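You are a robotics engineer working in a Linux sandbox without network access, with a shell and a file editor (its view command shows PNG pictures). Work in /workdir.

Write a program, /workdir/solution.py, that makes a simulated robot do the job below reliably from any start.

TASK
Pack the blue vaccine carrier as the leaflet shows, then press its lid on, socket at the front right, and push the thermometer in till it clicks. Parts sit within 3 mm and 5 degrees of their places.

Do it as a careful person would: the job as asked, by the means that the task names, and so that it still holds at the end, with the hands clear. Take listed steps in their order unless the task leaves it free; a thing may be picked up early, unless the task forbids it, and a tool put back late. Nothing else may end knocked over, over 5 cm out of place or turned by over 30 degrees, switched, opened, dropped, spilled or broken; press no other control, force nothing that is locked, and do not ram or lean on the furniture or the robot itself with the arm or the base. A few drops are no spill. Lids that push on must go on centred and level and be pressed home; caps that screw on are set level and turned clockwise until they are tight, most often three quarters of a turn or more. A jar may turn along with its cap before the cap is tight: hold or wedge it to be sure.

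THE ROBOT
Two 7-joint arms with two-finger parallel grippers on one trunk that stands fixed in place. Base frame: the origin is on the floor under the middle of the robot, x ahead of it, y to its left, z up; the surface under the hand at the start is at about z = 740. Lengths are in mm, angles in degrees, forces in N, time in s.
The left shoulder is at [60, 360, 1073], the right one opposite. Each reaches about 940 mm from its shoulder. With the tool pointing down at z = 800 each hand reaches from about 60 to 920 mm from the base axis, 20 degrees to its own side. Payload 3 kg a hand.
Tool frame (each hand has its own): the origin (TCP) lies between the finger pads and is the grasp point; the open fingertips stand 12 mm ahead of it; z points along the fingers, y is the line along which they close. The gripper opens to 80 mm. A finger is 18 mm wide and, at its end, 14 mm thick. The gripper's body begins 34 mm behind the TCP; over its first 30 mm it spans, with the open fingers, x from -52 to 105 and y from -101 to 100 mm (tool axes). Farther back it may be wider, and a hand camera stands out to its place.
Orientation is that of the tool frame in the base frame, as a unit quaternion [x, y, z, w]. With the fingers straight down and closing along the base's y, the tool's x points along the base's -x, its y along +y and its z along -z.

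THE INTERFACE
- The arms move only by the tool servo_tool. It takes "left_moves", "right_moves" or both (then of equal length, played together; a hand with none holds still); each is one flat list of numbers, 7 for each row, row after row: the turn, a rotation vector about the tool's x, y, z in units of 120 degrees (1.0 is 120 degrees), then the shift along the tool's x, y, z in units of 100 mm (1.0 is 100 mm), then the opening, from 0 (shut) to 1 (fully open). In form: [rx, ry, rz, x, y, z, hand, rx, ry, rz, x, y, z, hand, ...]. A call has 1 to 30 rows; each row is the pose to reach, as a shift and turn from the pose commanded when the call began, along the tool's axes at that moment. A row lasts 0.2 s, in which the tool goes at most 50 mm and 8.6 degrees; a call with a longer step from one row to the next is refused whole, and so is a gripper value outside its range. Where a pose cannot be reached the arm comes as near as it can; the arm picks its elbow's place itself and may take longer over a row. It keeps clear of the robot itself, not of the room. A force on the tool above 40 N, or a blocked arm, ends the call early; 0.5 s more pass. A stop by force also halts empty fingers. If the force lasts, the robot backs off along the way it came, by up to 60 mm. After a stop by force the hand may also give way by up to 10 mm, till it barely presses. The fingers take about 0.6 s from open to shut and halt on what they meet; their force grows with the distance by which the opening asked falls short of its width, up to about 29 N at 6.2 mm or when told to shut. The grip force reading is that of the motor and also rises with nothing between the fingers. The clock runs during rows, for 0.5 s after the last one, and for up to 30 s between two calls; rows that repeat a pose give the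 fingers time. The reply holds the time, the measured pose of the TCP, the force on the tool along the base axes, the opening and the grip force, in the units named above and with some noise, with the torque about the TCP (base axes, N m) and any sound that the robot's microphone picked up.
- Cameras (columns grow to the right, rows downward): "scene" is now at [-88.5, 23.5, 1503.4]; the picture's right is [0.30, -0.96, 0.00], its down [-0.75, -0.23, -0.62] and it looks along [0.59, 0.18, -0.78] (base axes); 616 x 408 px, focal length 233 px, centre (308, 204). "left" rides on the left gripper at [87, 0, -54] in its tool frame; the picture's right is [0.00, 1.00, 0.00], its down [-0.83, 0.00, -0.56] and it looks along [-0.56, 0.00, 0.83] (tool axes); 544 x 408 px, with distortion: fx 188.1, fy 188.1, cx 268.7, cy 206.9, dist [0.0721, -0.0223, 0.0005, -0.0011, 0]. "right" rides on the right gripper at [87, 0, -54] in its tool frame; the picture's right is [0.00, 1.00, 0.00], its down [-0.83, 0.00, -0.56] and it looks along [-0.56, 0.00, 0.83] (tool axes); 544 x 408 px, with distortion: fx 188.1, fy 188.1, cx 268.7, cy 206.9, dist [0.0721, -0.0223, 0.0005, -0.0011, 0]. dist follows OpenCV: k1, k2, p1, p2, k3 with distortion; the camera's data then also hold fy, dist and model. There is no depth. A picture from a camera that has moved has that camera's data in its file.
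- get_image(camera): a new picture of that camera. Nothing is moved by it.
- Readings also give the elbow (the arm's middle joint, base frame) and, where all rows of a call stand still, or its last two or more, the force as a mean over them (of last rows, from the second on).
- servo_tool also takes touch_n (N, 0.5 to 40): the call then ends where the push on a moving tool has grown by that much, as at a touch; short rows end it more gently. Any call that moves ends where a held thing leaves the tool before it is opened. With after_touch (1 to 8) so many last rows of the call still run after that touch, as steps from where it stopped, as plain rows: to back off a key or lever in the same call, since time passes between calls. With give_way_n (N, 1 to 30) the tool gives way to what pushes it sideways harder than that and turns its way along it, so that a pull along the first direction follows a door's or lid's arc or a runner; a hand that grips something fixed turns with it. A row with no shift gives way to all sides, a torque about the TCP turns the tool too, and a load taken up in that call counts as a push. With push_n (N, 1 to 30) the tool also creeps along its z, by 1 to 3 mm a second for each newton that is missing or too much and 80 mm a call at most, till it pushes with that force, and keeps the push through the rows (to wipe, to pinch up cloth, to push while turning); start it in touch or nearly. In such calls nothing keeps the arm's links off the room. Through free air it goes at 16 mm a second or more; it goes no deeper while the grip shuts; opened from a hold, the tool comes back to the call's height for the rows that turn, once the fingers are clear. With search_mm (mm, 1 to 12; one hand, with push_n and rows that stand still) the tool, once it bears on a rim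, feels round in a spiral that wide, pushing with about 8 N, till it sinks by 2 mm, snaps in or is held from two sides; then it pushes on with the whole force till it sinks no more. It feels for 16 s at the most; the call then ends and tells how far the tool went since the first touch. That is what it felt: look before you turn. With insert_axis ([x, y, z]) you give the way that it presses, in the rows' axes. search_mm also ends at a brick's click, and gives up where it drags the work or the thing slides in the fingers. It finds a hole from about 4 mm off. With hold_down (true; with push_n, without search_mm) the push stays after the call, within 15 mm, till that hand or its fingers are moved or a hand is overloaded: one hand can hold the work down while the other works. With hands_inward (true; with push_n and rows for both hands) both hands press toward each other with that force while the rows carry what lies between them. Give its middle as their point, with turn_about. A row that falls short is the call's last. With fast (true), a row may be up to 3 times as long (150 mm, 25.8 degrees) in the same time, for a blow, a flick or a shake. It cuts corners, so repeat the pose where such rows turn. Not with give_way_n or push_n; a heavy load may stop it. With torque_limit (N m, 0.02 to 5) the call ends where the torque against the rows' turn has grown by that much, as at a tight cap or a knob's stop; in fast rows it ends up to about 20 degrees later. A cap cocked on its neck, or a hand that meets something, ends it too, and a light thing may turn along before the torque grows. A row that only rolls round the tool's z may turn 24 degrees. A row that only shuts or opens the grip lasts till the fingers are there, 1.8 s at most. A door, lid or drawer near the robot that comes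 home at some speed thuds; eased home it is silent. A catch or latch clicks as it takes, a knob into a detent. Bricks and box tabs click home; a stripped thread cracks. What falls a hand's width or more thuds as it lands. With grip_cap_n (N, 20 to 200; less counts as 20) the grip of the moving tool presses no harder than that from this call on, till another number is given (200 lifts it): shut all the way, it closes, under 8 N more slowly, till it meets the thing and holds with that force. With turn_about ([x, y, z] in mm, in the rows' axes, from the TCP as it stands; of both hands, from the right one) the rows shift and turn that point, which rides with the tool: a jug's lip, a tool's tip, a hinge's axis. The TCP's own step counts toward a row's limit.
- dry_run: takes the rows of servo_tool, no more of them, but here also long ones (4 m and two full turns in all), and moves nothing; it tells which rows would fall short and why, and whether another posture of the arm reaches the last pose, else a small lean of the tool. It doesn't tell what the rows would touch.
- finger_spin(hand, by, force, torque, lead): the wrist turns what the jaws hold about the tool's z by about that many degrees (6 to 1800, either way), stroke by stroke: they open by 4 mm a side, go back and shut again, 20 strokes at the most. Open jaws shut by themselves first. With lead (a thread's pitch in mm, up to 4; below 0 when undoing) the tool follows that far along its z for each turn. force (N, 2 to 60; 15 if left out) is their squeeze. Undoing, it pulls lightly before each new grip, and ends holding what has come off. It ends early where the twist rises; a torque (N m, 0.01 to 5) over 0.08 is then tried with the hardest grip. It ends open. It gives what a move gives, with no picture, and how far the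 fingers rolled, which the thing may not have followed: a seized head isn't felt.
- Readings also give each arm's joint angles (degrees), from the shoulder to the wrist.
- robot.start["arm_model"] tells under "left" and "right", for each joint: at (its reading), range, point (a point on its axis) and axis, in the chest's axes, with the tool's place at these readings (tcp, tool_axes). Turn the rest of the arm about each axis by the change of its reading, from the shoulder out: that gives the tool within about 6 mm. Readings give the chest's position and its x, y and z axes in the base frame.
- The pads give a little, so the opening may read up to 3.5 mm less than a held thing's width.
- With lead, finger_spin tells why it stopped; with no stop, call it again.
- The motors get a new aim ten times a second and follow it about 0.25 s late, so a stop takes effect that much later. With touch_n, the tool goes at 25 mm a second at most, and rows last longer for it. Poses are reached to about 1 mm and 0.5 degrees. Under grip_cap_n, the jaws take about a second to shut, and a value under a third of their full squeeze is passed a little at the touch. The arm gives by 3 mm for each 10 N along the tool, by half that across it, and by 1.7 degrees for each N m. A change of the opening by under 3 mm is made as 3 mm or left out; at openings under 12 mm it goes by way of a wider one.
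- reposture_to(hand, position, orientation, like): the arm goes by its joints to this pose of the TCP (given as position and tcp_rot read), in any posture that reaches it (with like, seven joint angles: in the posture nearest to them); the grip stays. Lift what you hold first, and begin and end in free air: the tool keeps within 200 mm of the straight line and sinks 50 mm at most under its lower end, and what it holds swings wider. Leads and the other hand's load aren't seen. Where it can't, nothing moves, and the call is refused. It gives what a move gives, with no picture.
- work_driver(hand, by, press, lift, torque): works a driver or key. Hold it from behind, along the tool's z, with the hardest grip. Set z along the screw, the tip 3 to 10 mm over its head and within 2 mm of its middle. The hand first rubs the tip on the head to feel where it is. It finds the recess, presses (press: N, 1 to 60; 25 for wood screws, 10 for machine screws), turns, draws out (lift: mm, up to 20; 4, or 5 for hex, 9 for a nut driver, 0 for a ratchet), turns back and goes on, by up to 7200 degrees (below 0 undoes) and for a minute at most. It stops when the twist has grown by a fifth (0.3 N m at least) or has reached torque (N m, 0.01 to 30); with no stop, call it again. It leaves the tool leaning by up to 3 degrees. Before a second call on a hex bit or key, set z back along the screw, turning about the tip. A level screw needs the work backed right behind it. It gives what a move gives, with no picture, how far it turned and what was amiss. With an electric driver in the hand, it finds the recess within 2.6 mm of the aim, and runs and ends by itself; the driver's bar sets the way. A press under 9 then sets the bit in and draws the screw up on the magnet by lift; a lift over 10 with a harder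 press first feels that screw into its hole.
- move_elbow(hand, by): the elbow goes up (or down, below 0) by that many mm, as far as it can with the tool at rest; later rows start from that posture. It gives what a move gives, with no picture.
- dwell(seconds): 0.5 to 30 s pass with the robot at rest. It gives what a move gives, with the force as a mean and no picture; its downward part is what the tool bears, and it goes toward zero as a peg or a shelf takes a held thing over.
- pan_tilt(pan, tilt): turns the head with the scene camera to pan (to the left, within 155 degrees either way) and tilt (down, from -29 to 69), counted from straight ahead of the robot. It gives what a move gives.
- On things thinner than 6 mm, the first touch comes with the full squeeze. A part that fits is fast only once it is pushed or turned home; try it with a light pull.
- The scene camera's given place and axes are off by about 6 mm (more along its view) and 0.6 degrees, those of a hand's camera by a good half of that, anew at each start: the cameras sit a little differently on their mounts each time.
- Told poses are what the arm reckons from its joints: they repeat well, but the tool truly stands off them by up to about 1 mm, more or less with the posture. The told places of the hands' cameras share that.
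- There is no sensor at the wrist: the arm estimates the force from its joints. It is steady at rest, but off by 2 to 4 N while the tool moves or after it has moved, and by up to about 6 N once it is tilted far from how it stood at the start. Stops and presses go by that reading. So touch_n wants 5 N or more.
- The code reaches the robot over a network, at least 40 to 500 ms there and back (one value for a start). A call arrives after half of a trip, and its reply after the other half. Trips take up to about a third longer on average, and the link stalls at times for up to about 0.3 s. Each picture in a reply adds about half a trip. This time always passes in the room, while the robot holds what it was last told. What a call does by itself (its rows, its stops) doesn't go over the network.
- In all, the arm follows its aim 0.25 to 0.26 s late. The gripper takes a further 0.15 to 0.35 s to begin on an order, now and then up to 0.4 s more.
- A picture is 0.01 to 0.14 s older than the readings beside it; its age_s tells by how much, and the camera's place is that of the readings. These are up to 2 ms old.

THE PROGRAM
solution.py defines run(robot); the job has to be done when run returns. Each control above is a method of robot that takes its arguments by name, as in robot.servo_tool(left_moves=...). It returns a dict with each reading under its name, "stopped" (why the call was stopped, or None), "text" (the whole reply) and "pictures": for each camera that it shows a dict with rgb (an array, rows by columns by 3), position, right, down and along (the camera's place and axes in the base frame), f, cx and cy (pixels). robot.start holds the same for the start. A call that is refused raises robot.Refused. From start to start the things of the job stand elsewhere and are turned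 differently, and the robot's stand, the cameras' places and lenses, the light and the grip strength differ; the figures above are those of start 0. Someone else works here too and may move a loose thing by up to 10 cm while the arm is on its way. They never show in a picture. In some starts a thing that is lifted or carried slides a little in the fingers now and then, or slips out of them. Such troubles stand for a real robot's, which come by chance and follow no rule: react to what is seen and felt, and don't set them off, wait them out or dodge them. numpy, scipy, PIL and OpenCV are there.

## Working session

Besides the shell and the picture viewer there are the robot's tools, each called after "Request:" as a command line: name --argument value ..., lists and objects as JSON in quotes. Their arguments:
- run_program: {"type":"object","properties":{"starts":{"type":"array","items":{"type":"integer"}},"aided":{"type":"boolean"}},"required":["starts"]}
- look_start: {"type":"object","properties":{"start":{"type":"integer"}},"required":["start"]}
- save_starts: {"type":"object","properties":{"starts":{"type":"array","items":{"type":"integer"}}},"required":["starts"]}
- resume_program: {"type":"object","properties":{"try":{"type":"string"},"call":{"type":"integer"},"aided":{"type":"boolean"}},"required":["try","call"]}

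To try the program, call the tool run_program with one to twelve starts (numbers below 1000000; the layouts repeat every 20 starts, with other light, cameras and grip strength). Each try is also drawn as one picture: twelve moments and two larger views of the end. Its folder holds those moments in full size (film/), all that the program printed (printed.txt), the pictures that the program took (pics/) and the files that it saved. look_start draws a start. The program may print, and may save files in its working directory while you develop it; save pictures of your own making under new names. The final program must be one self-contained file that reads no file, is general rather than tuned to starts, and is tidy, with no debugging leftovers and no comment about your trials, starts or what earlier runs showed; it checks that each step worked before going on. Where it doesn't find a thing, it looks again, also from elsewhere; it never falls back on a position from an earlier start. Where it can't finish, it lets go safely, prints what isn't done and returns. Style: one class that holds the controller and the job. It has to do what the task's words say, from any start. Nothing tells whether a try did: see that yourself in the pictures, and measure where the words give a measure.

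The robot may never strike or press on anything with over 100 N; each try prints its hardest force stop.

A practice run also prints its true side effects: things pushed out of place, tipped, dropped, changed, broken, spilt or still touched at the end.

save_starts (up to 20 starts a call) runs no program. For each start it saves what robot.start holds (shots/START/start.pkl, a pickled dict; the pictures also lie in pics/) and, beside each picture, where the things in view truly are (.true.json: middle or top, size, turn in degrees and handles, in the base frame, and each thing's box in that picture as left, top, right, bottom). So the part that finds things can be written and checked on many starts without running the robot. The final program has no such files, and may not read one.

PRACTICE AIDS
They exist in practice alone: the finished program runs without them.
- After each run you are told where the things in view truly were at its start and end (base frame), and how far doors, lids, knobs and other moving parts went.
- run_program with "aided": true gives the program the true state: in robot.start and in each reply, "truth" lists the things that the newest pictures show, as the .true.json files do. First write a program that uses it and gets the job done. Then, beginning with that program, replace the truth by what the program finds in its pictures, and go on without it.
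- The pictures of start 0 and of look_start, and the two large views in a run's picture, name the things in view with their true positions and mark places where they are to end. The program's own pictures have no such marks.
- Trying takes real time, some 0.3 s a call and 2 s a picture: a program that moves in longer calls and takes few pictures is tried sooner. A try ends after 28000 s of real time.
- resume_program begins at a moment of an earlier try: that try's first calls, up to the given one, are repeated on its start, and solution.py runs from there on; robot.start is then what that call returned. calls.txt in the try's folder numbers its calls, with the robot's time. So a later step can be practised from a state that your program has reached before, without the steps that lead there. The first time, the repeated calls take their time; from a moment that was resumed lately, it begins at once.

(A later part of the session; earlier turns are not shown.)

```bash
cd /workdir && cat src/e_job.py
```

```text
# ---------------------------------------------------------------- the job

STEPS = ['pack'] * 4 + ['rack'] + ['vial'] * 4 + ['foam', 'lid', 'dial']
NAMES = {'pack': 'ice pack', 'rack': 'vial rack', 'vial': 'vial', 'foam': 'foam pad', 'lid': 'lid', 'dial': 'thermometer'}
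SIDES = {'left': 1, 'right': -1}
USUAL_HAND = {'pack': 'left', 'lid': 'left', 'rack': 'right', 'vial': 'right', 'foam': 'right', 'dial': 'right'}

# Places in the carrier's frame (x away from the robot), as the leaflet shows them.
PLACES = {'pack': [upright(rot('z', yaw) @ (65.2, 0, 19.5), yaw) for yaw in (0, 90, 180, 270)],
          'rack': [upright((0, 0, 19.5))], 'vial': [upright((*cup, 24.5)) for cup in CUPS],
          'foam': [upright((0, 0, 108))], 'lid': [upright((0, 0, 125))], 'dial': [upright((*SOCKET, 160.5))]}

# Height of the pads' middle over the foot, width between the pads, opening to come down with.
GRIPS = {'pack': (81, 20, 44), 'rack': (79, 18, 44), 'vial': (55, 21, 40), 'foam': (25, 24, 50),
         'lid': (53, 16, 44), 'dial': (23, 46, 66)}
PITCHES = {'vial': (0,), 'lid': (0,), 'dial': (0, -10, -20, -30, -41, 10, 20, 30)}

# How far a held thing may have slid, along and about the tool's axes.
SLIDES = {'pack': (1.5, 0.5, 2, 1, 1.5, 4), 'rack': (1.5, 0.5, 2, 1, 2, 4), 'vial': (1.5, 0.7, 1.5, 2, 2, 0),
          'foam': (1.5, 0.2, 1.5, 0.3, 1, 4), 'lid': (1.5, 0.4, 1.5, 0.5, 1, 0.7), 'dial': (1.2, 0.3, 1.2, 1, 2, 0)}

# Pairs of points to look at, in the carrier's frame, when searching the table.
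LOOKOUTS = [('left', ((-120, 270), (10, 350))), ('right', ((-80, -290), (70, -370))),
            ('left', ((-190, 400), (70, 230))), ('right', ((-170, -410), (130, -250))),
            ('left', ((-210, 110), (-180, -20))), ('right', ((-210, -160), (-180, -30)))]

SAFE_HEIGHT, RIM = 985.0, TABLE + 137


class Packer:
    """Finds the things with the hand cameras and packs the carrier, one checked step after another."""

    def __init__(self, robot):
        self.robot, self.state = robot, robot.start
        self.aim = {hand: self.measured(hand) for hand in SIDES}
        self.opening = dict.fromkeys(SIDES, 80.0)
        self.shoulder = {hand: np.add(self.state['arm_model'][hand]['point'][0], self.state['chest position'])
                         for hand in SIDES}
        self.camera = {hand: frame(apply(inv(self.aim[hand]), self.state['pictures'][hand]['position']), CAMERA[:3, :3])
                       for hand in SIDES}
        self.mount = {hand: np.eye(4) for hand in SIDES}
        self.carrier = None
        self.loose = {kind: [] for kind in NAMES}
        self.packed = {kind: [] for kind in NAMES}
        self.free_spots = []

    def note(self, *words):
        pass

    # ------------------------------------------------------------ moving the arms

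    def measured(self, hand):
        return frame(self.state[hand + '_position'], Rotation.from_quat(self.state[hand + '_tcp_rot']).as_matrix())

    def wrist_yaw(self, hand, pose):
        """The tool's yaw, unwrapped within the wrist's range, and how far it is from that range's middle."""
        middle = heading(pose[:3, 3] - self.shoulder[hand]) - 45 * SIDES[hand]
        off = wrap(yaw_of(pose[:3, :3] @ DOWN) - middle)
        return middle + off, abs(off)

    def strain(self, hand, pose):
        """0 for a comfortable pose, more near the arm's limits, infinite beyond them."""
        along = pose[:3, 2]
        wrist = pose[:3, 3] - 207 * along - self.shoulder[hand]
        outward = wrist - (wrist @ along) * along
        stretch, twist = norm(wrist - 88 * outward / norm(outward)), self.wrist_yaw(hand, pose)[1]
        if not 198 < stretch < 702 or twist > 150:
            return np.inf
        return max(0, stretch - 670) / 10 + max(0, 228 - stretch) / 3 + max(0, twist - 110) / 10

    def between(self, hand, start, end, step, turn):
        """Poses along a straight line that eases in and out, turning the way that the wrist can."""
        yaws = np.array([self.wrist_yaw(hand, pose)[0] for pose in (start, end)])
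        leans = np.array([turn_of(rot('z', -yaw) @ pose[:3, :3] @ DOWN) for yaw, pose in zip(yaws, (start, end))])
        shift, swing, lean = end[:3, 3] - start[:3, 3], yaws[1] - yaws[0], leans[1] - leans[0]
        count = int(1.3 * max(norm(shift) / step, (abs(swing) + norm(lean)) / turn)) + 1
        shares = np.arange(1, count + 1) / count
        return [frame(start[:3, 3] + k * shift, rot('z', yaws[0] + k * swing) @ spin(leans[0] + k * lean) @ DOWN)
                for k in shares - 0.3 * np.sin(2 * np.pi * shares) / (2 * np.pi)]

    def route(self, hand, stops, step, turn):
        return [pose for start, end in zip([self.aim[hand], *stops], stops)
                for pose in self.between(hand, start, end, step, turn)]

    def rows(self, hand, poses):
        changes = [inv(self.aim[hand]) @ pose for pose in poses]
        return {hand + '_moves': [float(value) for change in changes for value in
                                  (*turn_of(change) / 120, *change[:3, 3] / 100, self.opening[hand] / 80)]}

    def play(self, hand, poses, **options):
        """Run through the poses; False if the arm stopped or fell short."""
        while poses:
            count = 1
            while count < min(30, len(poses)) and norm(turn_of(inv(self.aim[hand]) @ poses[count])) < 160:
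                count += 1
            self.state = self.robot.servo_tool(**self.rows(hand, poses[:count]), **options)
            self.aim[hand], poses = poses[count - 1], poses[count:]
            actual = self.measured(hand)
            miss = inv(self.aim[hand]) @ actual
            if self.state['stopped'] or norm(miss[:3, 3]) > 5 or norm(turn_of(miss)) > 2:
                self.aim[hand] = actual if norm(turn_of(miss)) > 1 else frame(actual[:3, 3], self.aim[hand][:3, :3])
                return False
        return True

    def go(self, hand, *stops, step=48, **options):
        return self.play(hand, self.route(hand, stops, step, 8) + [stops[-1]], **options)

    def travel(self, hand, end, height=SAFE_HEIGHT, step=48):
        """Up, over and down."""
        stops = [at_height(pose, height) for pose in (self.aim[hand], end) if pose[2, 3] < height - 1]
        return self.go(hand, *stops, end, step=step)

    def rise(self, hand, height=SAFE_HEIGHT):
        if self.aim[hand][2, 3] < height - 1:
            self.go(hand, at_height(self.aim[hand], height), step=25)

    def jaws(self, hand, opening):
        self.opening[hand] = opening
        self.play(hand, [self.aim[hand]] * 3)
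        return self.state[hand + '_gripper_width']

    def reachable(self, hand, *stops):
        return 'fall short' not in self.robot.dry_run(**self.rows(hand, self.route(hand, stops, 500, 90)))['text']

    def straighten(self, hand):
        """Bring an arm whose elbow has swung far round back to its plain posture."""
        joints = self.state[hand + '_joint angles']
        if abs(joints[2]) < 55:
            return
        self.rise(hand, 1060)
        pose, side = self.aim[hand], SIDES[hand]
        bearing = heading(pose[:3, 3] - self.shoulder[hand])
        like = (-side * bearing, 0, 0, joints[3], 0, joints[5], side * (self.wrist_yaw(hand, pose)[0] - bearing))
        try:
            self.state = self.robot.reposture_to(
                hand=hand, position=pose[:3, 3].tolist(), like=[float(angle) for angle in like],
                orientation=Rotation.from_matrix(pose[:3, :3]).as_quat().tolist())
            self.aim[hand] = self.measured(hand)
        except self.robot.Refused:
            self.note('reposture refused')

    def park(self, hand):
        middle = 160 if self.carrier is None else self.carrier[1, 3]
        pose = tool((430, middle + (420 if hand == 'left' else -600), 1060), -60 * SIDES[hand])
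        if norm(pose[:3, 3] - self.aim[hand][:3, 3]) > 120:
            self.opening[hand] = 80
            self.travel(hand, pose, 1030)
            self.straighten(hand)

    def make_way_for(self, hand):
        self.park('right' if hand == 'left' else 'left')

    # ------------------------------------------------------------ looking

    def snap(self, hand):
        picture = self.robot.get_image(camera=hand)['pictures'][hand]
        view = make_view(picture, self.mount[hand], self.state[hand + '_gripper_width'])
        view.tcp = view.told @ inv(self.camera[hand])
        miss = inv(self.aim[hand]) @ view.tcp
        share = 1.0 if norm(miss[:3, 3]) > 1.5 else 0.4
        self.aim[hand] = self.aim[hand] @ nudge(share * np.r_[miss[:3, 3], turn_of(miss)])
        return view

    def look(self, hand, target, yaw, lean, distance, lowest=945.0):
        """A view of a point, from as near as the arm comes to the given direction (lean from straight down)."""
        pose = tool((0, 0, 0), yaw, lean - 34)
        eye = pose @ CAMERA
        pose[:3, 3] = target - distance * eye[:3, 2] - eye[:3, 3]
        pose[2, 3] = max(pose[2, 3], lowest)
        outward = (pose[:3, 3] - self.shoulder[hand]) * (1, 1, 0)
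        for _ in range(20):
            if self.strain(hand, pose) > 1.5:
                pose[:3, 3] += 15 * np.sign(450 - norm(outward)) * outward / norm(outward)
        self.opening[hand] = 80
        self.travel(hand, pose, min(pose[2, 3], SAFE_HEIGHT))
        return self.snap(hand)

    def things(self, without=None):
        known = [(kind, pose) for kind in NAMES for pose in self.loose[kind] if pose is not without]
        known += [(kind, self.carrier @ pose) for kind in NAMES for pose in self.packed[kind]]
        return [('carrier', self.carrier)] + known

    def find_carrier(self, hand):
        """Search for the carrier from one place after another."""
        self.make_way_for(hand)
        for x, y in ((520, 170), (620, 60), (440, 270), (440, 40), (650, 260)):
            view = self.look(hand, (x, y, RIM), 0, 15, 260, 1060)
            for pose, _ in search([view], 'carrier', (280, 880, -200, 500), (), RESTS['carrier'])[:2]:
                quality = fit([view], 'carrier', pose, (4, 4, 5, 1, 1, 2), reaches=(6, 3, 2, 2))[1]
                self.note('carrier?', quality, pose[:2, 3])
                if quality > 0.42:
                    self.carrier = upright(pose[:3, 3], wrap(yaw_of(pose), 90))
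                    return True
        return False

    def calibrate_camera(self, hand):
        self.make_way_for(hand)
        target = self.carrier[:3, 3] + (0, 0, 120)
        bearing = heading(target - self.shoulder[hand])
        views = [self.look(hand, target, bearing - SIDES[hand] * turn, lean, distance) for turn, lean, distance in
                 ((-55, 15, 210), (0, 5, 170), (0, 38, 230), (55, 15, 210), (100, 30, 210))]
        mount, pose = calibrate(views, fit(views, 'carrier', self.carrier, (5, 5, 0, 0, 0, 2))[0])
        quality = min(fit([view], 'carrier', pose, (1, 1, 1, 0, 0, 0.5), reaches=(2, 2))[1] for view in views)
        self.note('calibrated', hand, quality, mount[:3, 3], turn_of(mount))
        if quality > 0.35:
            self.mount[hand], self.carrier = mount, pose
        self.straighten(hand)
        return quality > 0.35

    def follow_carrier(self, view, cover=()):
        """Renew the carrier's pose from a view of it; once the lid is on, from the lid."""
        kind, place = ('lid', self.packed['lid'][0]) if self.packed['lid'] else ('carrier', np.eye(4))
        inside = [thing for thing in self.things()[1:] if thing[0] != kind] + list(cover)
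        guess = at_height(self.carrier, TABLE) @ place
        pose, quality = refit(view, kind, guess, (4, 4, 1, 0, 0, 1.5), inside)
        self.note('follow', kind, quality, (pose - self.carrier @ place)[:3, 3])
        if quality < 0.33:
            x, y = guess[:2, 3]
            found = search([view], kind, (x - 270, x + 270, y - 270, y + 270), cover, [(0, guess[2, 3])])
            if not found or found[0][1] < 0.4:
                return False
            pose = upright(found[0][0][:3, 3], yaw_of(guess) + wrap(yaw_of(found[0][0]) - yaw_of(guess), PERIOD[kind]))
        self.carrier = pose @ inv(place)
        return True

    def look_into_carrier(self, hand, yaw=None):
        """A view of the carrier from above in which it was found again, or None."""
        yaw = self.wrist_yaw(hand, self.aim[hand])[0] if yaw is None else yaw
        top = 165 if self.packed['lid'] else 120
        for turn, distance in ((0, 190), (35, 260), (-35, 300)):
            facing = heading(self.carrier[:3, 3] - self.shoulder[hand]) + turn if turn else yaw
            view = self.look(hand, self.carrier[:3, 3] + (0, 0, top), facing, 10, distance, 975)
            if self.follow_carrier(view):
                return view
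        return None

    def find(self, *kinds):
        """Look for the things of these kinds that are not packed yet, from one lookout after another."""
        found = {kind: [] for kind in kinds}
        for kind in kinds:
            self.loose[kind] = []
        for hand, targets in sorted(LOOKOUTS, key=lambda lookout: lookout[0] != USUAL_HAND[kinds[0]]):
            self.make_way_for(hand)
            points = apply(self.carrier, [(*target, 30) for target in targets])
            views = [self.look(hand, point, 0, 18, 300) for point in points]
            x, y = points.mean(0)[:2]
            area = (max(x - 330, 150), min(x + 330, self.carrier[0, 3] + 330), y - 320, y + 320)
            for kind in kinds:
                wanted = COUNT[kind] - len(self.packed[kind])
                if len(self.loose[kind]) < wanted:
                    self.loose[kind] = []
                    results = search(views, kind, area, self.things(), RESTS[kind])
                    self.note('search', kind, [(pose[:2, 3].round(), round(tilt_of(pose)), round(q, 2)) for pose, q in results[:wanted + 2]])
                    found[kind] = distinct(kind, found[kind] + [
                        (pose, quality) for pose, quality in results if quality > 0.42 and not self.at_carrier(pose)])
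                    self.loose[kind] = [pose for pose, _ in found[kind][:wanted]]
            self.straighten(hand)
            if all(len(self.loose[kind]) + len(self.packed[kind]) == COUNT[kind] for kind in kinds):
                return

    def at_carrier(self, pose):
        return np.abs(apply(inv(self.carrier), pose[:3, 3])[:2]).max() < 105

    # ------------------------------------------------------------ planning a move

    def open_places(self, kind):
        return [place for place in PLACES[kind]
                if all(norm(place[:2, 3] - pose[:2, 3]) > 15 for pose in self.packed[kind])]

    def plans(self, kind, pose, goals, things):
        """Ways to take a thing and set it down at one of the goals without touching other things, the best first."""
        height, width, opening = GRIPS[kind]
        near_pick, near_put = height_map(things, 5), height_map(things, 2)
        wide, narrow = hand_points(opening), hand_points(width + 10)
        if tilt_of(pose) > 10:
            yaws = heading(pose[:3, 2]) + np.array([0, 180])
        else:
            yaws = yaw_of(pose) + {'pack': np.array([0, 180]), 'lid': np.array([90, 270]),
                                   'foam': np.arange(0, 360, 90)}.get(kind, np.arange(0, 360, 15))
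        plans, rated = [], {}
        for hand, yaw, pitch in product(SIDES, yaws, PITCHES.get(kind, (0, -6, -12, -18, -24, -30, 8, 15))):
            pick = tool(apply(pose, (0, 0, height)), yaw, pitch) @ frame((0, 0, -3))
            strain = max(self.strain(hand, raised(pick, lift)) for lift in (0, 50, 130))
            if strain == np.inf or headroom(near_pick, apply(pick, wide)) < 2:
                continue
            held = inv(pick) @ pose
            for goal, turn in product(goals, range(0, 360, max(PERIOD[kind], 15))):
                put = upright(goal[:3, 3], turn) @ frame(axes=goal[:3, :3]) @ inv(held)
                key = (hand, *np.round(put[:3, 3]), *np.round(put[:3, 0], 2))
                if key not in rated:
                    effort = max(self.strain(hand, raised(put, lift)) for lift in (0, 130))
                    rated[key] = effort, max(0, 1.5 - headroom(near_put, apply(put, narrow))) if effort < np.inf else 0
                effort, drop = rated[key]
                if effort == np.inf or drop > {'vial': 26, 'pack': 16, 'rack': 16}.get(kind, 0):
                    continue
                first, second = self.wrist_yaw(hand, pick)[0], self.wrist_yaw(hand, put)[0]
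                cost = (strain + effort + drop / 4 + tilt_of(put @ frame(axes=DOWN)) / 12 + abs(first - second) / 90
                        + (abs(first) + abs(second)) / 240 + 3 * (hand != USUAL_HAND[kind]))
                plans.append(SimpleNamespace(cost=cost, kind=kind, hand=hand, pose=pose, held=held, goal=put @ held,
                                             drop=drop, place=None))
        return sorted(plans, key=lambda plan: plan.cost)

    def first_reachable(self, plans):
        for plan in sorted(plans, key=lambda plan: plan.cost)[:24]:
            self.make_way_for(plan.hand)
            pick, put = plan.pose @ inv(plan.held), raised(plan.goal, plan.drop) @ inv(plan.held)
            height = self.carry_height(plan)
            if self.reachable(plan.hand, at_height(pick, SAFE_HEIGHT), pick, at_height(pick, height),
                              at_height(put, height), put):
                return plan
            self.note('not reachable', plan.hand)
        return None

    def choose(self, kind):
        """A plan straight into the carrier or, if no arm reaches both ends, to a free spot that is on the way."""
        goals = [self.carrier @ place for place in self.open_places(kind)]
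        direct = [plan for pose in self.loose[kind] for plan in self.plans(kind, pose, goals, self.things(pose))[:6]]
        plan = self.first_reachable(direct)
        if plan:
            plan.place = inv(self.carrier) @ plan.goal
            return plan
        for pose, spot in product(self.loose[kind], self.free_spots):
            things = self.things(pose)
            rest = frame((*spot, pose[2, 3]), pose[:3, :3])
            if headroom(height_map(things, 12), apply(rest, np.vstack(SOLIDS[kind]))) > -5:
                onward = [plan for plan in self.plans(kind, pose, [rest], things)[:6]
                          if self.plans(kind, plan.goal, goals, things)]
                plan = self.first_reachable(onward)
                if plan:
                    return plan
        return None

    def carry_height(self, plan):
        """Where the tool is when the foot of what it holds clears the carrier and all that is on it."""
        put = plan.goal @ inv(plan.held)
        return (TABLE + 200 if self.packed['lid'] else RIM + 15) + put[2, 3] - plan.goal[2, 3]

    # ------------------------------------------------------------ taking and placing

    def take(self, plan):
        """Grip and lift a thing; False if it was not where it was last seen or did not come along."""
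        hand, kind = plan.hand, plan.kind
        height, width, opening = GRIPS[kind]
        others, grasp = self.things(plan.pose), inv(plan.held)
        self.opening[hand] = 80
        if not self.travel(hand, raised(plan.pose @ grasp, 70)):
            return False
        above = self.snap(hand)
        pose, quality = fit([above], kind, plan.pose, (4, 4, 1, 0, 0, 3 * (PERIOD[kind] > 1 or tilt_of(plan.pose) > 10)), others)
        self.note('above', kind, quality, pose)
        if quality < 0.42 or norm((pose - plan.pose)[:3, 3]) > 10:
            return False
        self.opening[hand] = opening
        self.go(hand, raised(pose @ grasp, 25))
        self.go(hand, pose @ grasp, step=6, touch_n=8)
        close = self.snap(hand)
        pose, _ = fit([above, close], kind, pose, (2, 2, 2, 1, 1, 2 * (PERIOD[kind] > 1 or tilt_of(pose) > 10)), others, reaches=(3, 2.5, 2, 2))
        quality = fit([close], kind, pose, (1, 1, 1, 0, 0, 1), others, reaches=(2, 2))[1]
        miss = apply(inv(close.tcp) @ pose, (0, 0, height)) - (0, 0, 3)
        self.note('close', kind, quality, pose, miss)
        if quality < 0.25 or norm(miss) > 6:
            return False
        if norm(miss) > 1.5:
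            self.go(hand, frame((pose @ grasp)[:3, 3], self.aim[hand][:3, :3]), step=3, touch_n=8)
        gripped = self.jaws(hand, 0)
        held = inv(self.measured(hand)) @ pose
        held[1, 3] -= apply(held, (0, 0, height))[1]
        self.note('gripped', gripped)
        if not (0.3 if kind == 'foam' else 0.8) * width < gripped < width + 3:
            self.jaws(hand, opening)
            return False
        plan.held = held
        self.loose[kind] = [other for other in self.loose[kind] if other is not plan.pose]
        plan.pose = pose
        return self.go(hand, at_height(self.aim[hand], self.carry_height(plan)), step=30) and self.holds(plan)

    def holds(self, plan):
        width = GRIPS[plan.kind][1]
        return 0.3 * width < self.state[plan.hand + '_gripper_width'] < width + 3 \
            and 'left the tool' not in (self.state['stopped'] or '')

    def align(self, plan):
        """See how the thing sits in the fingers and where the carrier is; the tool's pose for the goal, or None."""
        view = self.snap(plan.hand)
        squeeze = min(1.0, (self.state[plan.hand + '_gripper_width'] + 1.1) / 24) if plan.kind == 'foam' else 1.0
        seen = view.tcp @ np.diag([1, squeeze, 1, 1]) @ plan.held
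        pose, quality = refit(view, plan.kind, seen, SLIDES[plan.kind], [('carrier', self.carrier)], view.tcp)
        before = plan.held
        if quality > 0.2:
            plan.held = inv(view.tcp) @ pose @ inv(seen) @ view.tcp @ plan.held
        self.note('held', plan.kind, quality, view.tcp @ plan.held, (plan.held - before)[:3, 3], turn_of(plan.held @ inv(before)))
        if plan.place is not None:
            if plan.kind != 'lid' and view.tcp[2, 3] > RIM and not self.follow_carrier(view, [(plan.kind, pose)]):
                return None
            plan.goal = self.carrier @ plan.place
        goal = plan.goal
        if PERIOD[plan.kind] == 1 and tilt_of(goal) < 10:
            goal = upright(goal[:3, 3], yaw_of(self.aim[plan.hand] @ plan.held))
        return raised(goal, plan.drop) @ inv(plan.held)

    def lower(self, plan):
        """Bring the held thing down to its goal; False if it met something on the way."""
        hand = plan.hand
        put = self.align(plan)
        if put is None or not self.go(hand, at_height(put, self.aim[hand][2, 3]), step=20):
            return False
        if plan.kind in ('lid', 'dial') and plan.place is not None:
            return self.press(plan, put)
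        self.go(hand, put, step=6, touch_n=7)
        short = self.measured(hand)[2, 3] - put[2, 3]
        self.note('lowered', short, self.state['stopped'])
        return short < 4 and self.holds(plan)

    def press(self, plan, put):
        """Set the lid or the thermometer on its seat and push it home."""
        hand = plan.hand
        self.go(hand, raised(put, -2), step=5, touch_n=8)
        short = self.measured(hand)[2, 3] - put[2, 3]
        self.note('touched', short, self.state['stopped'])
        if not self.holds(plan) or short > (7 if plan.kind == 'lid' else 22):
            return False
        down = (-self.aim[hand][2, :3]).tolist()
        options = {'search_mm': 5} if plan.kind == 'dial' else {}
        self.play(hand, [self.aim[hand]] * 15, push_n=30, insert_axis=down, **options)
        self.aim[hand] = self.measured(hand)
        short = self.measured(hand)[2, 3] - put[2, 3]
        self.note('pressed', short, self.state['stopped'], self.state.get('heard'), self.state[hand + '_force'])
        return 'snap' in str(self.state.get('heard'))

    def let_go(self, plan):
        self.jaws(plan.hand, GRIPS[plan.kind][1] + 10)
        self.rise(plan.hand, max(RIM + 30, self.aim[plan.hand][2, 3] + 50))

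    def carry(self, plan):
        put = plan.goal @ inv(plan.held)
        self.rise(plan.hand, self.carry_height(plan))
        return self.go(plan.hand, at_height(put, self.carry_height(plan)), step=35) and self.holds(plan)

    def move(self, plan):
        """Take a thing and set it down as planned; if it will not go in, it is put back."""
        hand = plan.hand
        if plan.kind == 'lid':
            self.look_into_carrier(hand, yaw_of(plan.goal @ inv(plan.held) @ frame(axes=DOWN)))
        if not self.take(plan):
            self.note('not taken', self.state['stopped'])
            self.jaws(hand, GRIPS[plan.kind][2])
            self.rise(hand)
            return False
        placed = False
        for attempt in range(5):
            if attempt == 3:
                plan.goal, plan.place, plan.drop = plan.pose, None, 0
            placed = self.carry(plan) and self.lower(plan)
            if placed or not self.holds(plan):
                break
        self.note('let go', placed, self.state['stopped'])
        self.let_go(plan)
        if placed and plan.place is not None and tilt_of(plan.pose) < 10 and plan.kind in ('rack', 'foam'):
            self.free_spots.append(plan.pose[:2, 3])
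        return placed

    def check(self, plan):
        """Look whether the thing sits in its place, and count it as packed if it does."""
        for yaw in (None, 30 * SIDES[plan.hand]):
            if plan.kind == 'lid':
                self.packed['lid'] = [plan.place]
                if self.look_into_carrier(plan.hand, yaw) is not None:
                    return True
                self.packed['lid'] = []
                continue
            view = self.look_into_carrier(plan.hand, yaw)
            if view is None:
                continue
            goal = self.carrier @ plan.place
            pose, quality = refit(view, plan.kind, goal, (2, 2, 1, 0.5, 0.5, 2 * (PERIOD[plan.kind] > 1)), self.things())
            miss = inv(goal) @ pose
            self.note('check', plan.kind, quality, pose, miss[:3, 3], turn_of(miss))
            if quality > 0.25 and norm(miss[:3, 3]) < 3.5 and norm(turn_of(miss)) < 5:
                self.packed[plan.kind].append(inv(self.carrier) @ pose)
                return True
        return False

    def pack(self, kind):
        """Get one more thing of a kind into its place."""
        for _ in range(8):
            if not self.loose[kind]:
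                self.find(kind)
            plan = self.choose(kind)
            if plan is None:
                if not self.loose[kind]:
                    return False
                self.loose[kind] = []
                continue
            self.note('plan', kind, plan.hand, plan.cost, plan.drop, plan.place is not None, plan.pose[:3, 3])
            placed = self.move(plan)
            done = placed and plan.place is not None and self.check(plan)
            self.straighten(plan.hand)
            if done:
                return True
            self.loose[kind] = []
        return False

    def get_ready(self):
        for _ in range(3):
            if self.find_carrier('left') and all(self.calibrate_camera(hand) for hand in SIDES):
                return True
        return False

    def work(self):
        """Do the steps in the leaflet's order; gives those that are not done."""
        if not self.get_ready():
            return STEPS
        surveys = {0: ('lid', 'pack'), 4: ('rack', 'vial', 'foam', 'dial'), 11: ('dial',)}
        for number, kind in enumerate(STEPS):
            if number in surveys:
                self.find(*surveys[number])
            if not self.pack(kind):
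                return STEPS[number:]
        return []

    def run(self):
        undone = self.work()
        for hand in SIDES:
            self.park(hand)
        print('Not done: ' + ', '.join(NAMES[kind] for kind in undone) if undone else 'The carrier is packed and shut.')


def run(robot):
    Packer(robot).run()
```

```bash
cd /workdir && cat src/a_geometry.py src/b_models.py src/d_hand.py src/z_dev.py build.py
```

```text
from itertools import product
from types import SimpleNamespace

import cv2
import numpy as np
from numpy.linalg import inv, norm
from scipy.ndimage import gaussian_filter1d, maximum_filter, maximum_filter1d
from scipy.spatial.transform import Rotation


# ---------------------------------------------------------------- poses (4 x 4, mm and degrees)

DOWN = np.diag([-1.0, 1.0, -1.0])


def rot(axis, angle):
    return Rotation.from_euler(axis, angle, degrees=True).as_matrix()


def spin(vector):
    return Rotation.from_rotvec(vector, degrees=True).as_matrix()


def frame(place=(0, 0, 0), axes=np.eye(3)):
    pose = np.eye(4)
    pose[:3, :3], pose[:3, 3] = axes, place
    return pose


def upright(place, yaw=0.0):
    return frame(place, rot('z', yaw))


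def tool(place, yaw=0.0, pitch=0.0):
    """Fingers down; a negative pitch lifts the camera's side."""
    return frame(place, rot('z', yaw) @ rot('y', -pitch) @ DOWN)


def nudge(step):
    """The pose for three shifts and a rotation vector."""
    return frame(step[:3], spin(step[3:6]))


def raised(pose, by):
    return frame((0, 0, by)) @ pose


def at_height(pose, z):
    return raised(pose, z - pose[2, 3])


def apply(pose, points):
    return np.asarray(points, float) @ pose[:3, :3].T + pose[:3, 3]


def wrap(angle, period=360):
    return (angle + period / 2) % period - period / 2


def yaw_of(pose):
    return np.degrees(np.arctan2(pose[1, 0] - pose[0, 1], pose[0, 0] + pose[1, 1]))


def tilt_of(pose):
    return np.degrees(np.arccos(np.clip(pose[2, 2], -1, 1)))


def turn_of(pose):
    return Rotation.from_matrix(pose[:3, :3]).as_rotvec(degrees=True)


def heading(vector):
    return np.degrees(np.arctan2(vector[1], vector[0]))


def block(x0, x1, y0, y1, z0, z1):
    return np.array([[x, y, z] for x in (x0, x1) for y in (y0, y1) for z in (z0, z1)], float)


def drum(radius, z0, z1, x=0.0, y=0.0):
    angles = np.radians(np.arange(0, 360, 10))
    return np.array([[x + radius * np.cos(a), y + radius * np.sin(a), z] for a in angles for z in (z0, z1)])


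def square(half, z0, z1):
    return block(-half, half, -half, half, z0, z1)


def all_round(points):
    return [points @ rot('z', angle).T for angle in (0, 90, 180, 270)]


def bevelled(hx, hy, z0, z1, bevel):
    return np.vstack([block(-x, x, -y, y, z0 + z, z1 - z)
                      for x, y, z in ((hx, hy - bevel, bevel), (hx - bevel, hy, bevel), (hx - bevel, hy - bevel, 0))])


def turned(*rings):
    """A round body from (radius, height) pairs."""
    return np.vstack([drum(radius, z, z)[::2] for radius, z in rings])


# ---------------------------------------------------------------- the things, each with its origin at its foot

TABLE, TRAY = 740.0, 744.0
CUPS = [(x, y) for x in (-26, 26) for y in (-26, 26)]
SOCKET = (-60.0, -60.0)
COUNT = {'carrier': 1, 'lid': 1, 'pack': 4, 'rack': 1, 'vial': 4, 'foam': 1, 'dial': 1}
PERIOD = {'carrier': 90, 'lid': 360, 'pack': 180, 'rack': 90, 'vial': 1, 'foam': 90, 'dial': 1}

# Ways to rest: (tilt, height of the foot).
RESTS = {'carrier': [(0, TABLE)], 'lid': [(0, TRAY)], 'pack': [(0, TRAY)], 'rack': [(0, TRAY)], 'vial': [(0, TRAY)],
         'foam': [(0, TRAY)], 'dial': [(0, TRAY + 1), (41, TRAY + 3)]}

# Convex bodies, for what hides what and for what the hand would meet.
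SOLIDS = {
    'carrier': all_round(block(80, 91, -91, 91, 0, 137)) + all_round(block(90, 105, -105, 105, 0, 121))
               + all_round(block(50.5, 80, 50.5, 80, 0, 108)),
    'pack': [block(-13.5, 13.5, -49, 49, 0, 66), drum(10, 66, 86)],
    'rack': [square(46, 0, 4), drum(9, 62, 81), drum(4, 0, 62)] + [drum(16, 0, 24, *cup) for cup in CUPS],
    'vial': [drum(12, 0, 38), drum(10.7, 38, 54)],
    'foam': [square(78.5, 0, 13.5), drum(12, 0, 32)],
    'lid': [square(105, 0, 32), block(-8, 8, -50, 50, 0, 64), drum(11, 0, 50, *SOCKET)],
    'dial': [drum(23, 17, 29)],
}

# Convex shapes whose outlines show: (corners, colour channel, +1 or -1 if it is higher or lower inside, else 0).
OUTLINES = {
    'carrier': [(square(90.5, 120.7, 137), 'blue', -1), (square(104.8, 3.5, 122.3), 'blue', 1),
                (square(82.8, 137, 137), 'any', 0), (square(79.8, 132.5, 132.5), 'any', 0),
                (square(49.85, 54.6, 54.6), 'any', 0)],
    'pack': [(turned((10.1, 69.6), (10.1, 84.3), (9.6, 85.5)), 'blue', 1),
             (bevelled(13.4, 48.8, 0, 69.6, 3.4), 'any', 0)],
    'rack': [(square(45.55, 2.8, 4.8), 'yellow', 1), (drum(9.2, 63.3, 79.6), 'any', 0)]
            + [(drum(16.2, 24, 24, *cup), 'any', 0) for cup in CUPS],
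    'vial': [(drum(10.6, 51, 53.1), 'red', 1), (turned((10.4, 0), (12.2, 3.3), (12.2, 33)), 'any', 0)],
    'foam': [(drum(11.9, 14.5, 31.5), 'light', 1), (bevelled(78.5, 78.5, 0, 14, 1), 'any', 0)],
    'lid': [(square(105, 9, 32), 'blue', 1), (block(38.5, 80, -75, 75, 32.2, 32.2), 'blue', -1),
            (np.vstack([bevelled(7.9, 49.4, 50.3, 63.4, 1.5), block(-5.8, 5.8, -45, 45, 32, 32)]), 'blue', -1),
            (drum(10.75, 34.5, 49.9, *SOCKET), 'blue', -1)],
    'dial': [(drum(23, 28, 28), 'light', 1), (turned((22.4, 15.7), (23, 16.7), (23, 26), (22.4, 28.8)), 'any', 0)],
}

FINGER_SHAPES = [block(-9.5, 9.5, -1, 14, -8, 13),
                 np.vstack([block(-10, 10, 2, 15, -6, -6), block(-12, 12, 8, 30, -36, -36)])]


# ---------------------------------------------------------------- room for the hand

def shell(x0, x1, y0, y1, z0, z1, step=6):
    """Points on the sides and the front of a box in the tool frame."""
    axes = [np.linspace(a, b, int(np.ceil((b - a) / step)) + 1) for a, b in ((x0, x1), (y0, y1), (z0, z1))]
    points = np.stack(np.meshgrid(*axes), -1).reshape(-1, 3)
    return points[np.isin(points[:, 0], (x0, x1)) | np.isin(points[:, 1], (y0, y1)) | (points[:, 2] == z1)]


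BODY = np.vstack([shell(-19, 19, -101, 101, -60, -34.5), shell(-32, 32, -103, 103, -130, -60, 10),
                  shell(-54, -30, -17, 17, -92, -46), shell(76, 118, -22, 22, -92, -47),
                  shell(30, 76, -15, 15, -100, -65, 10), shell(-50, 50, -50, 50, -250, -125, 14)])
FINGER = np.vstack([shell(-9, 9, 0, 14, -6, 12, 4), shell(-10.5, 10.5, 4, 26, -34, -6, 4)])
MAP_CORNER, MAP_SIZE = np.array([0.0, -900.0]), (1400, 1900)


def hand_points(opening):
    finger = FINGER + (0, opening / 2, 0)
    return np.vstack([BODY, finger, finger * (1, -1, 1)])


def height_map(things, margin):
    heights = np.full(MAP_SIZE[::-1], TRAY, np.float32)
    solids = [apply(pose, solid) for kind, pose in things for solid in SOLIDS[kind]]
    for solid in sorted(solids, key=lambda points: points[:, 2].max()):
        footprint = cv2.convexHull(np.round(solid[:, :2] - MAP_CORNER).astype(np.int32))
        cv2.fillConvexPoly(heights, footprint, float(solid[:, 2].max()))
    return cv2.dilate(heights, cv2.getStructuringElement(cv2.MORPH_ELLIPSE, (2 * margin + 1,) * 2))


def headroom(heights, points):
    cells = np.clip(np.round(points[:, :2] - MAP_CORNER).astype(int), 0, np.subtract(MAP_SIZE, 1))
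    return float((points[:, 2] - heights[cells[:, 1], cells[:, 0]]).min())




# ---- development wrapper (not in the final program)
import pickle, sys, time
np.set_printoptions(precision=1, suppress=True, linewidth=200)
TNAMES={'insulated carrier':'carrier','ice pack':'pack','vial rack':'rack','vaccine vial':'vial','foam pad':'foam','carrier lid':'lid','dial thermometer':'dial'}
HALF={'pack':43,'rack':41,'vial':27,'foam':16,'lid':32,'dial':14.5,'carrier':68.5}
class Spy:
    def __init__(s,robot): s.r=robot; s.last=None; s.log=open('log.txt','w')
    def __getattr__(s,k): return getattr(s.r,k)
    def get_image(s,**kw): s.last=s.r.get_image(**kw); return s.last
    def servo_tool(s,**kw):
        r=s.r.servo_tool(**kw)
        if r.get('heard') or (r['stopped'] and 'changed by as much' not in r['stopped']): print(f"   [{r['clock']:.0f}] EVENT",r.get('heard'),(r['stopped'] or '')[:150],r[('left' if 'left_moves' in kw else 'right')+'_position'],file=s.log,flush=True)
        return r
class Dev(Packer):
    n=0
    def snap(s,hand):
        v=super().snap(hand); r=s.robot.last; f=sys._getframe(1); tag=f.f_code.co_name
        if tag=='look': tag=f.f_back.f_code.co_name; tag=f.f_back.f_back.f_code.co_name if tag.startswith('<') else tag
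        if 'plan' in f.f_locals: tag=f.f_locals['plan'].kind+'_'+(tag if tag!='take' else 'at' if 'above' in f.f_locals else 'pre')
        p=dict(r['pictures'][hand]); p.update(truth=r.get('truth',[]),tag=tag,hand=hand,tcp=v.tcp,width=s.state[hand+'_gripper_width'],mount=s.mount[hand],carrier=s.carrier,things=s.things() if s.carrier is not None else [])
        if 'plan' in f.f_locals: p['plan']=dict(vars(f.f_locals['plan']))
        p['rgb']=cv2.imencode('.png',p['rgb'])[1]; s.n+=1; pickle.dump(p,open(f'p{s.n:03d}_{tag}.pkl','wb')); return v
    def note(s,*words):
        out=[]; kind=next((w for w in words if isinstance(w,str) and w in HALF),None)
        for w in words:
            if isinstance(w,np.ndarray) and w.shape==(4,4):
                c=apply(w,(0,0,HALF[kind])); ts=[t for t in s.robot.last.get('truth',[]) if TNAMES.get(t['name'])==kind]
                if ts:
                    t=min(ts,key=lambda t:norm(t['centre']-c)); w=f"err{c-t['centre']} yaw {wrap(yaw_of(w)-t['yaw']-90,PERIOD[kind]) if PERIOD[kind]>1 else 0:.1f} tilt {tilt_of(w):.0f}/{t['tilt']}"
                else: w=f'at{c} tilt {tilt_of(w):.0f}'
            elif isinstance(w,float): w=round(float(w),2)
            elif isinstance(w,str): w=w[:60]
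            out.append(str(w).replace('array',''))
        print(f"[{s.state['clock']:.0f}] p{s.n}",*out,file=s.robot.log,flush=True)
def run(robot):
    t=time.process_time(); d=Dev(Spy(robot)); d.run(); print('clock',d.state['clock'],'pictures',d.n,'cpu',round(time.process_time()-t))
import sys,glob
parts=[f for f in sorted(glob.glob('/workdir/src/*.py')) if 'z_dev' not in f]
s=''.join(open(f).read() for f in parts)
if 'final' not in sys.argv: s+=open('/workdir/src/z_dev.py').read()
open('/workdir/solution.py','w').write(s); compile(s,'solution.py','exec'); print(len(s.splitlines()),'lines')
```

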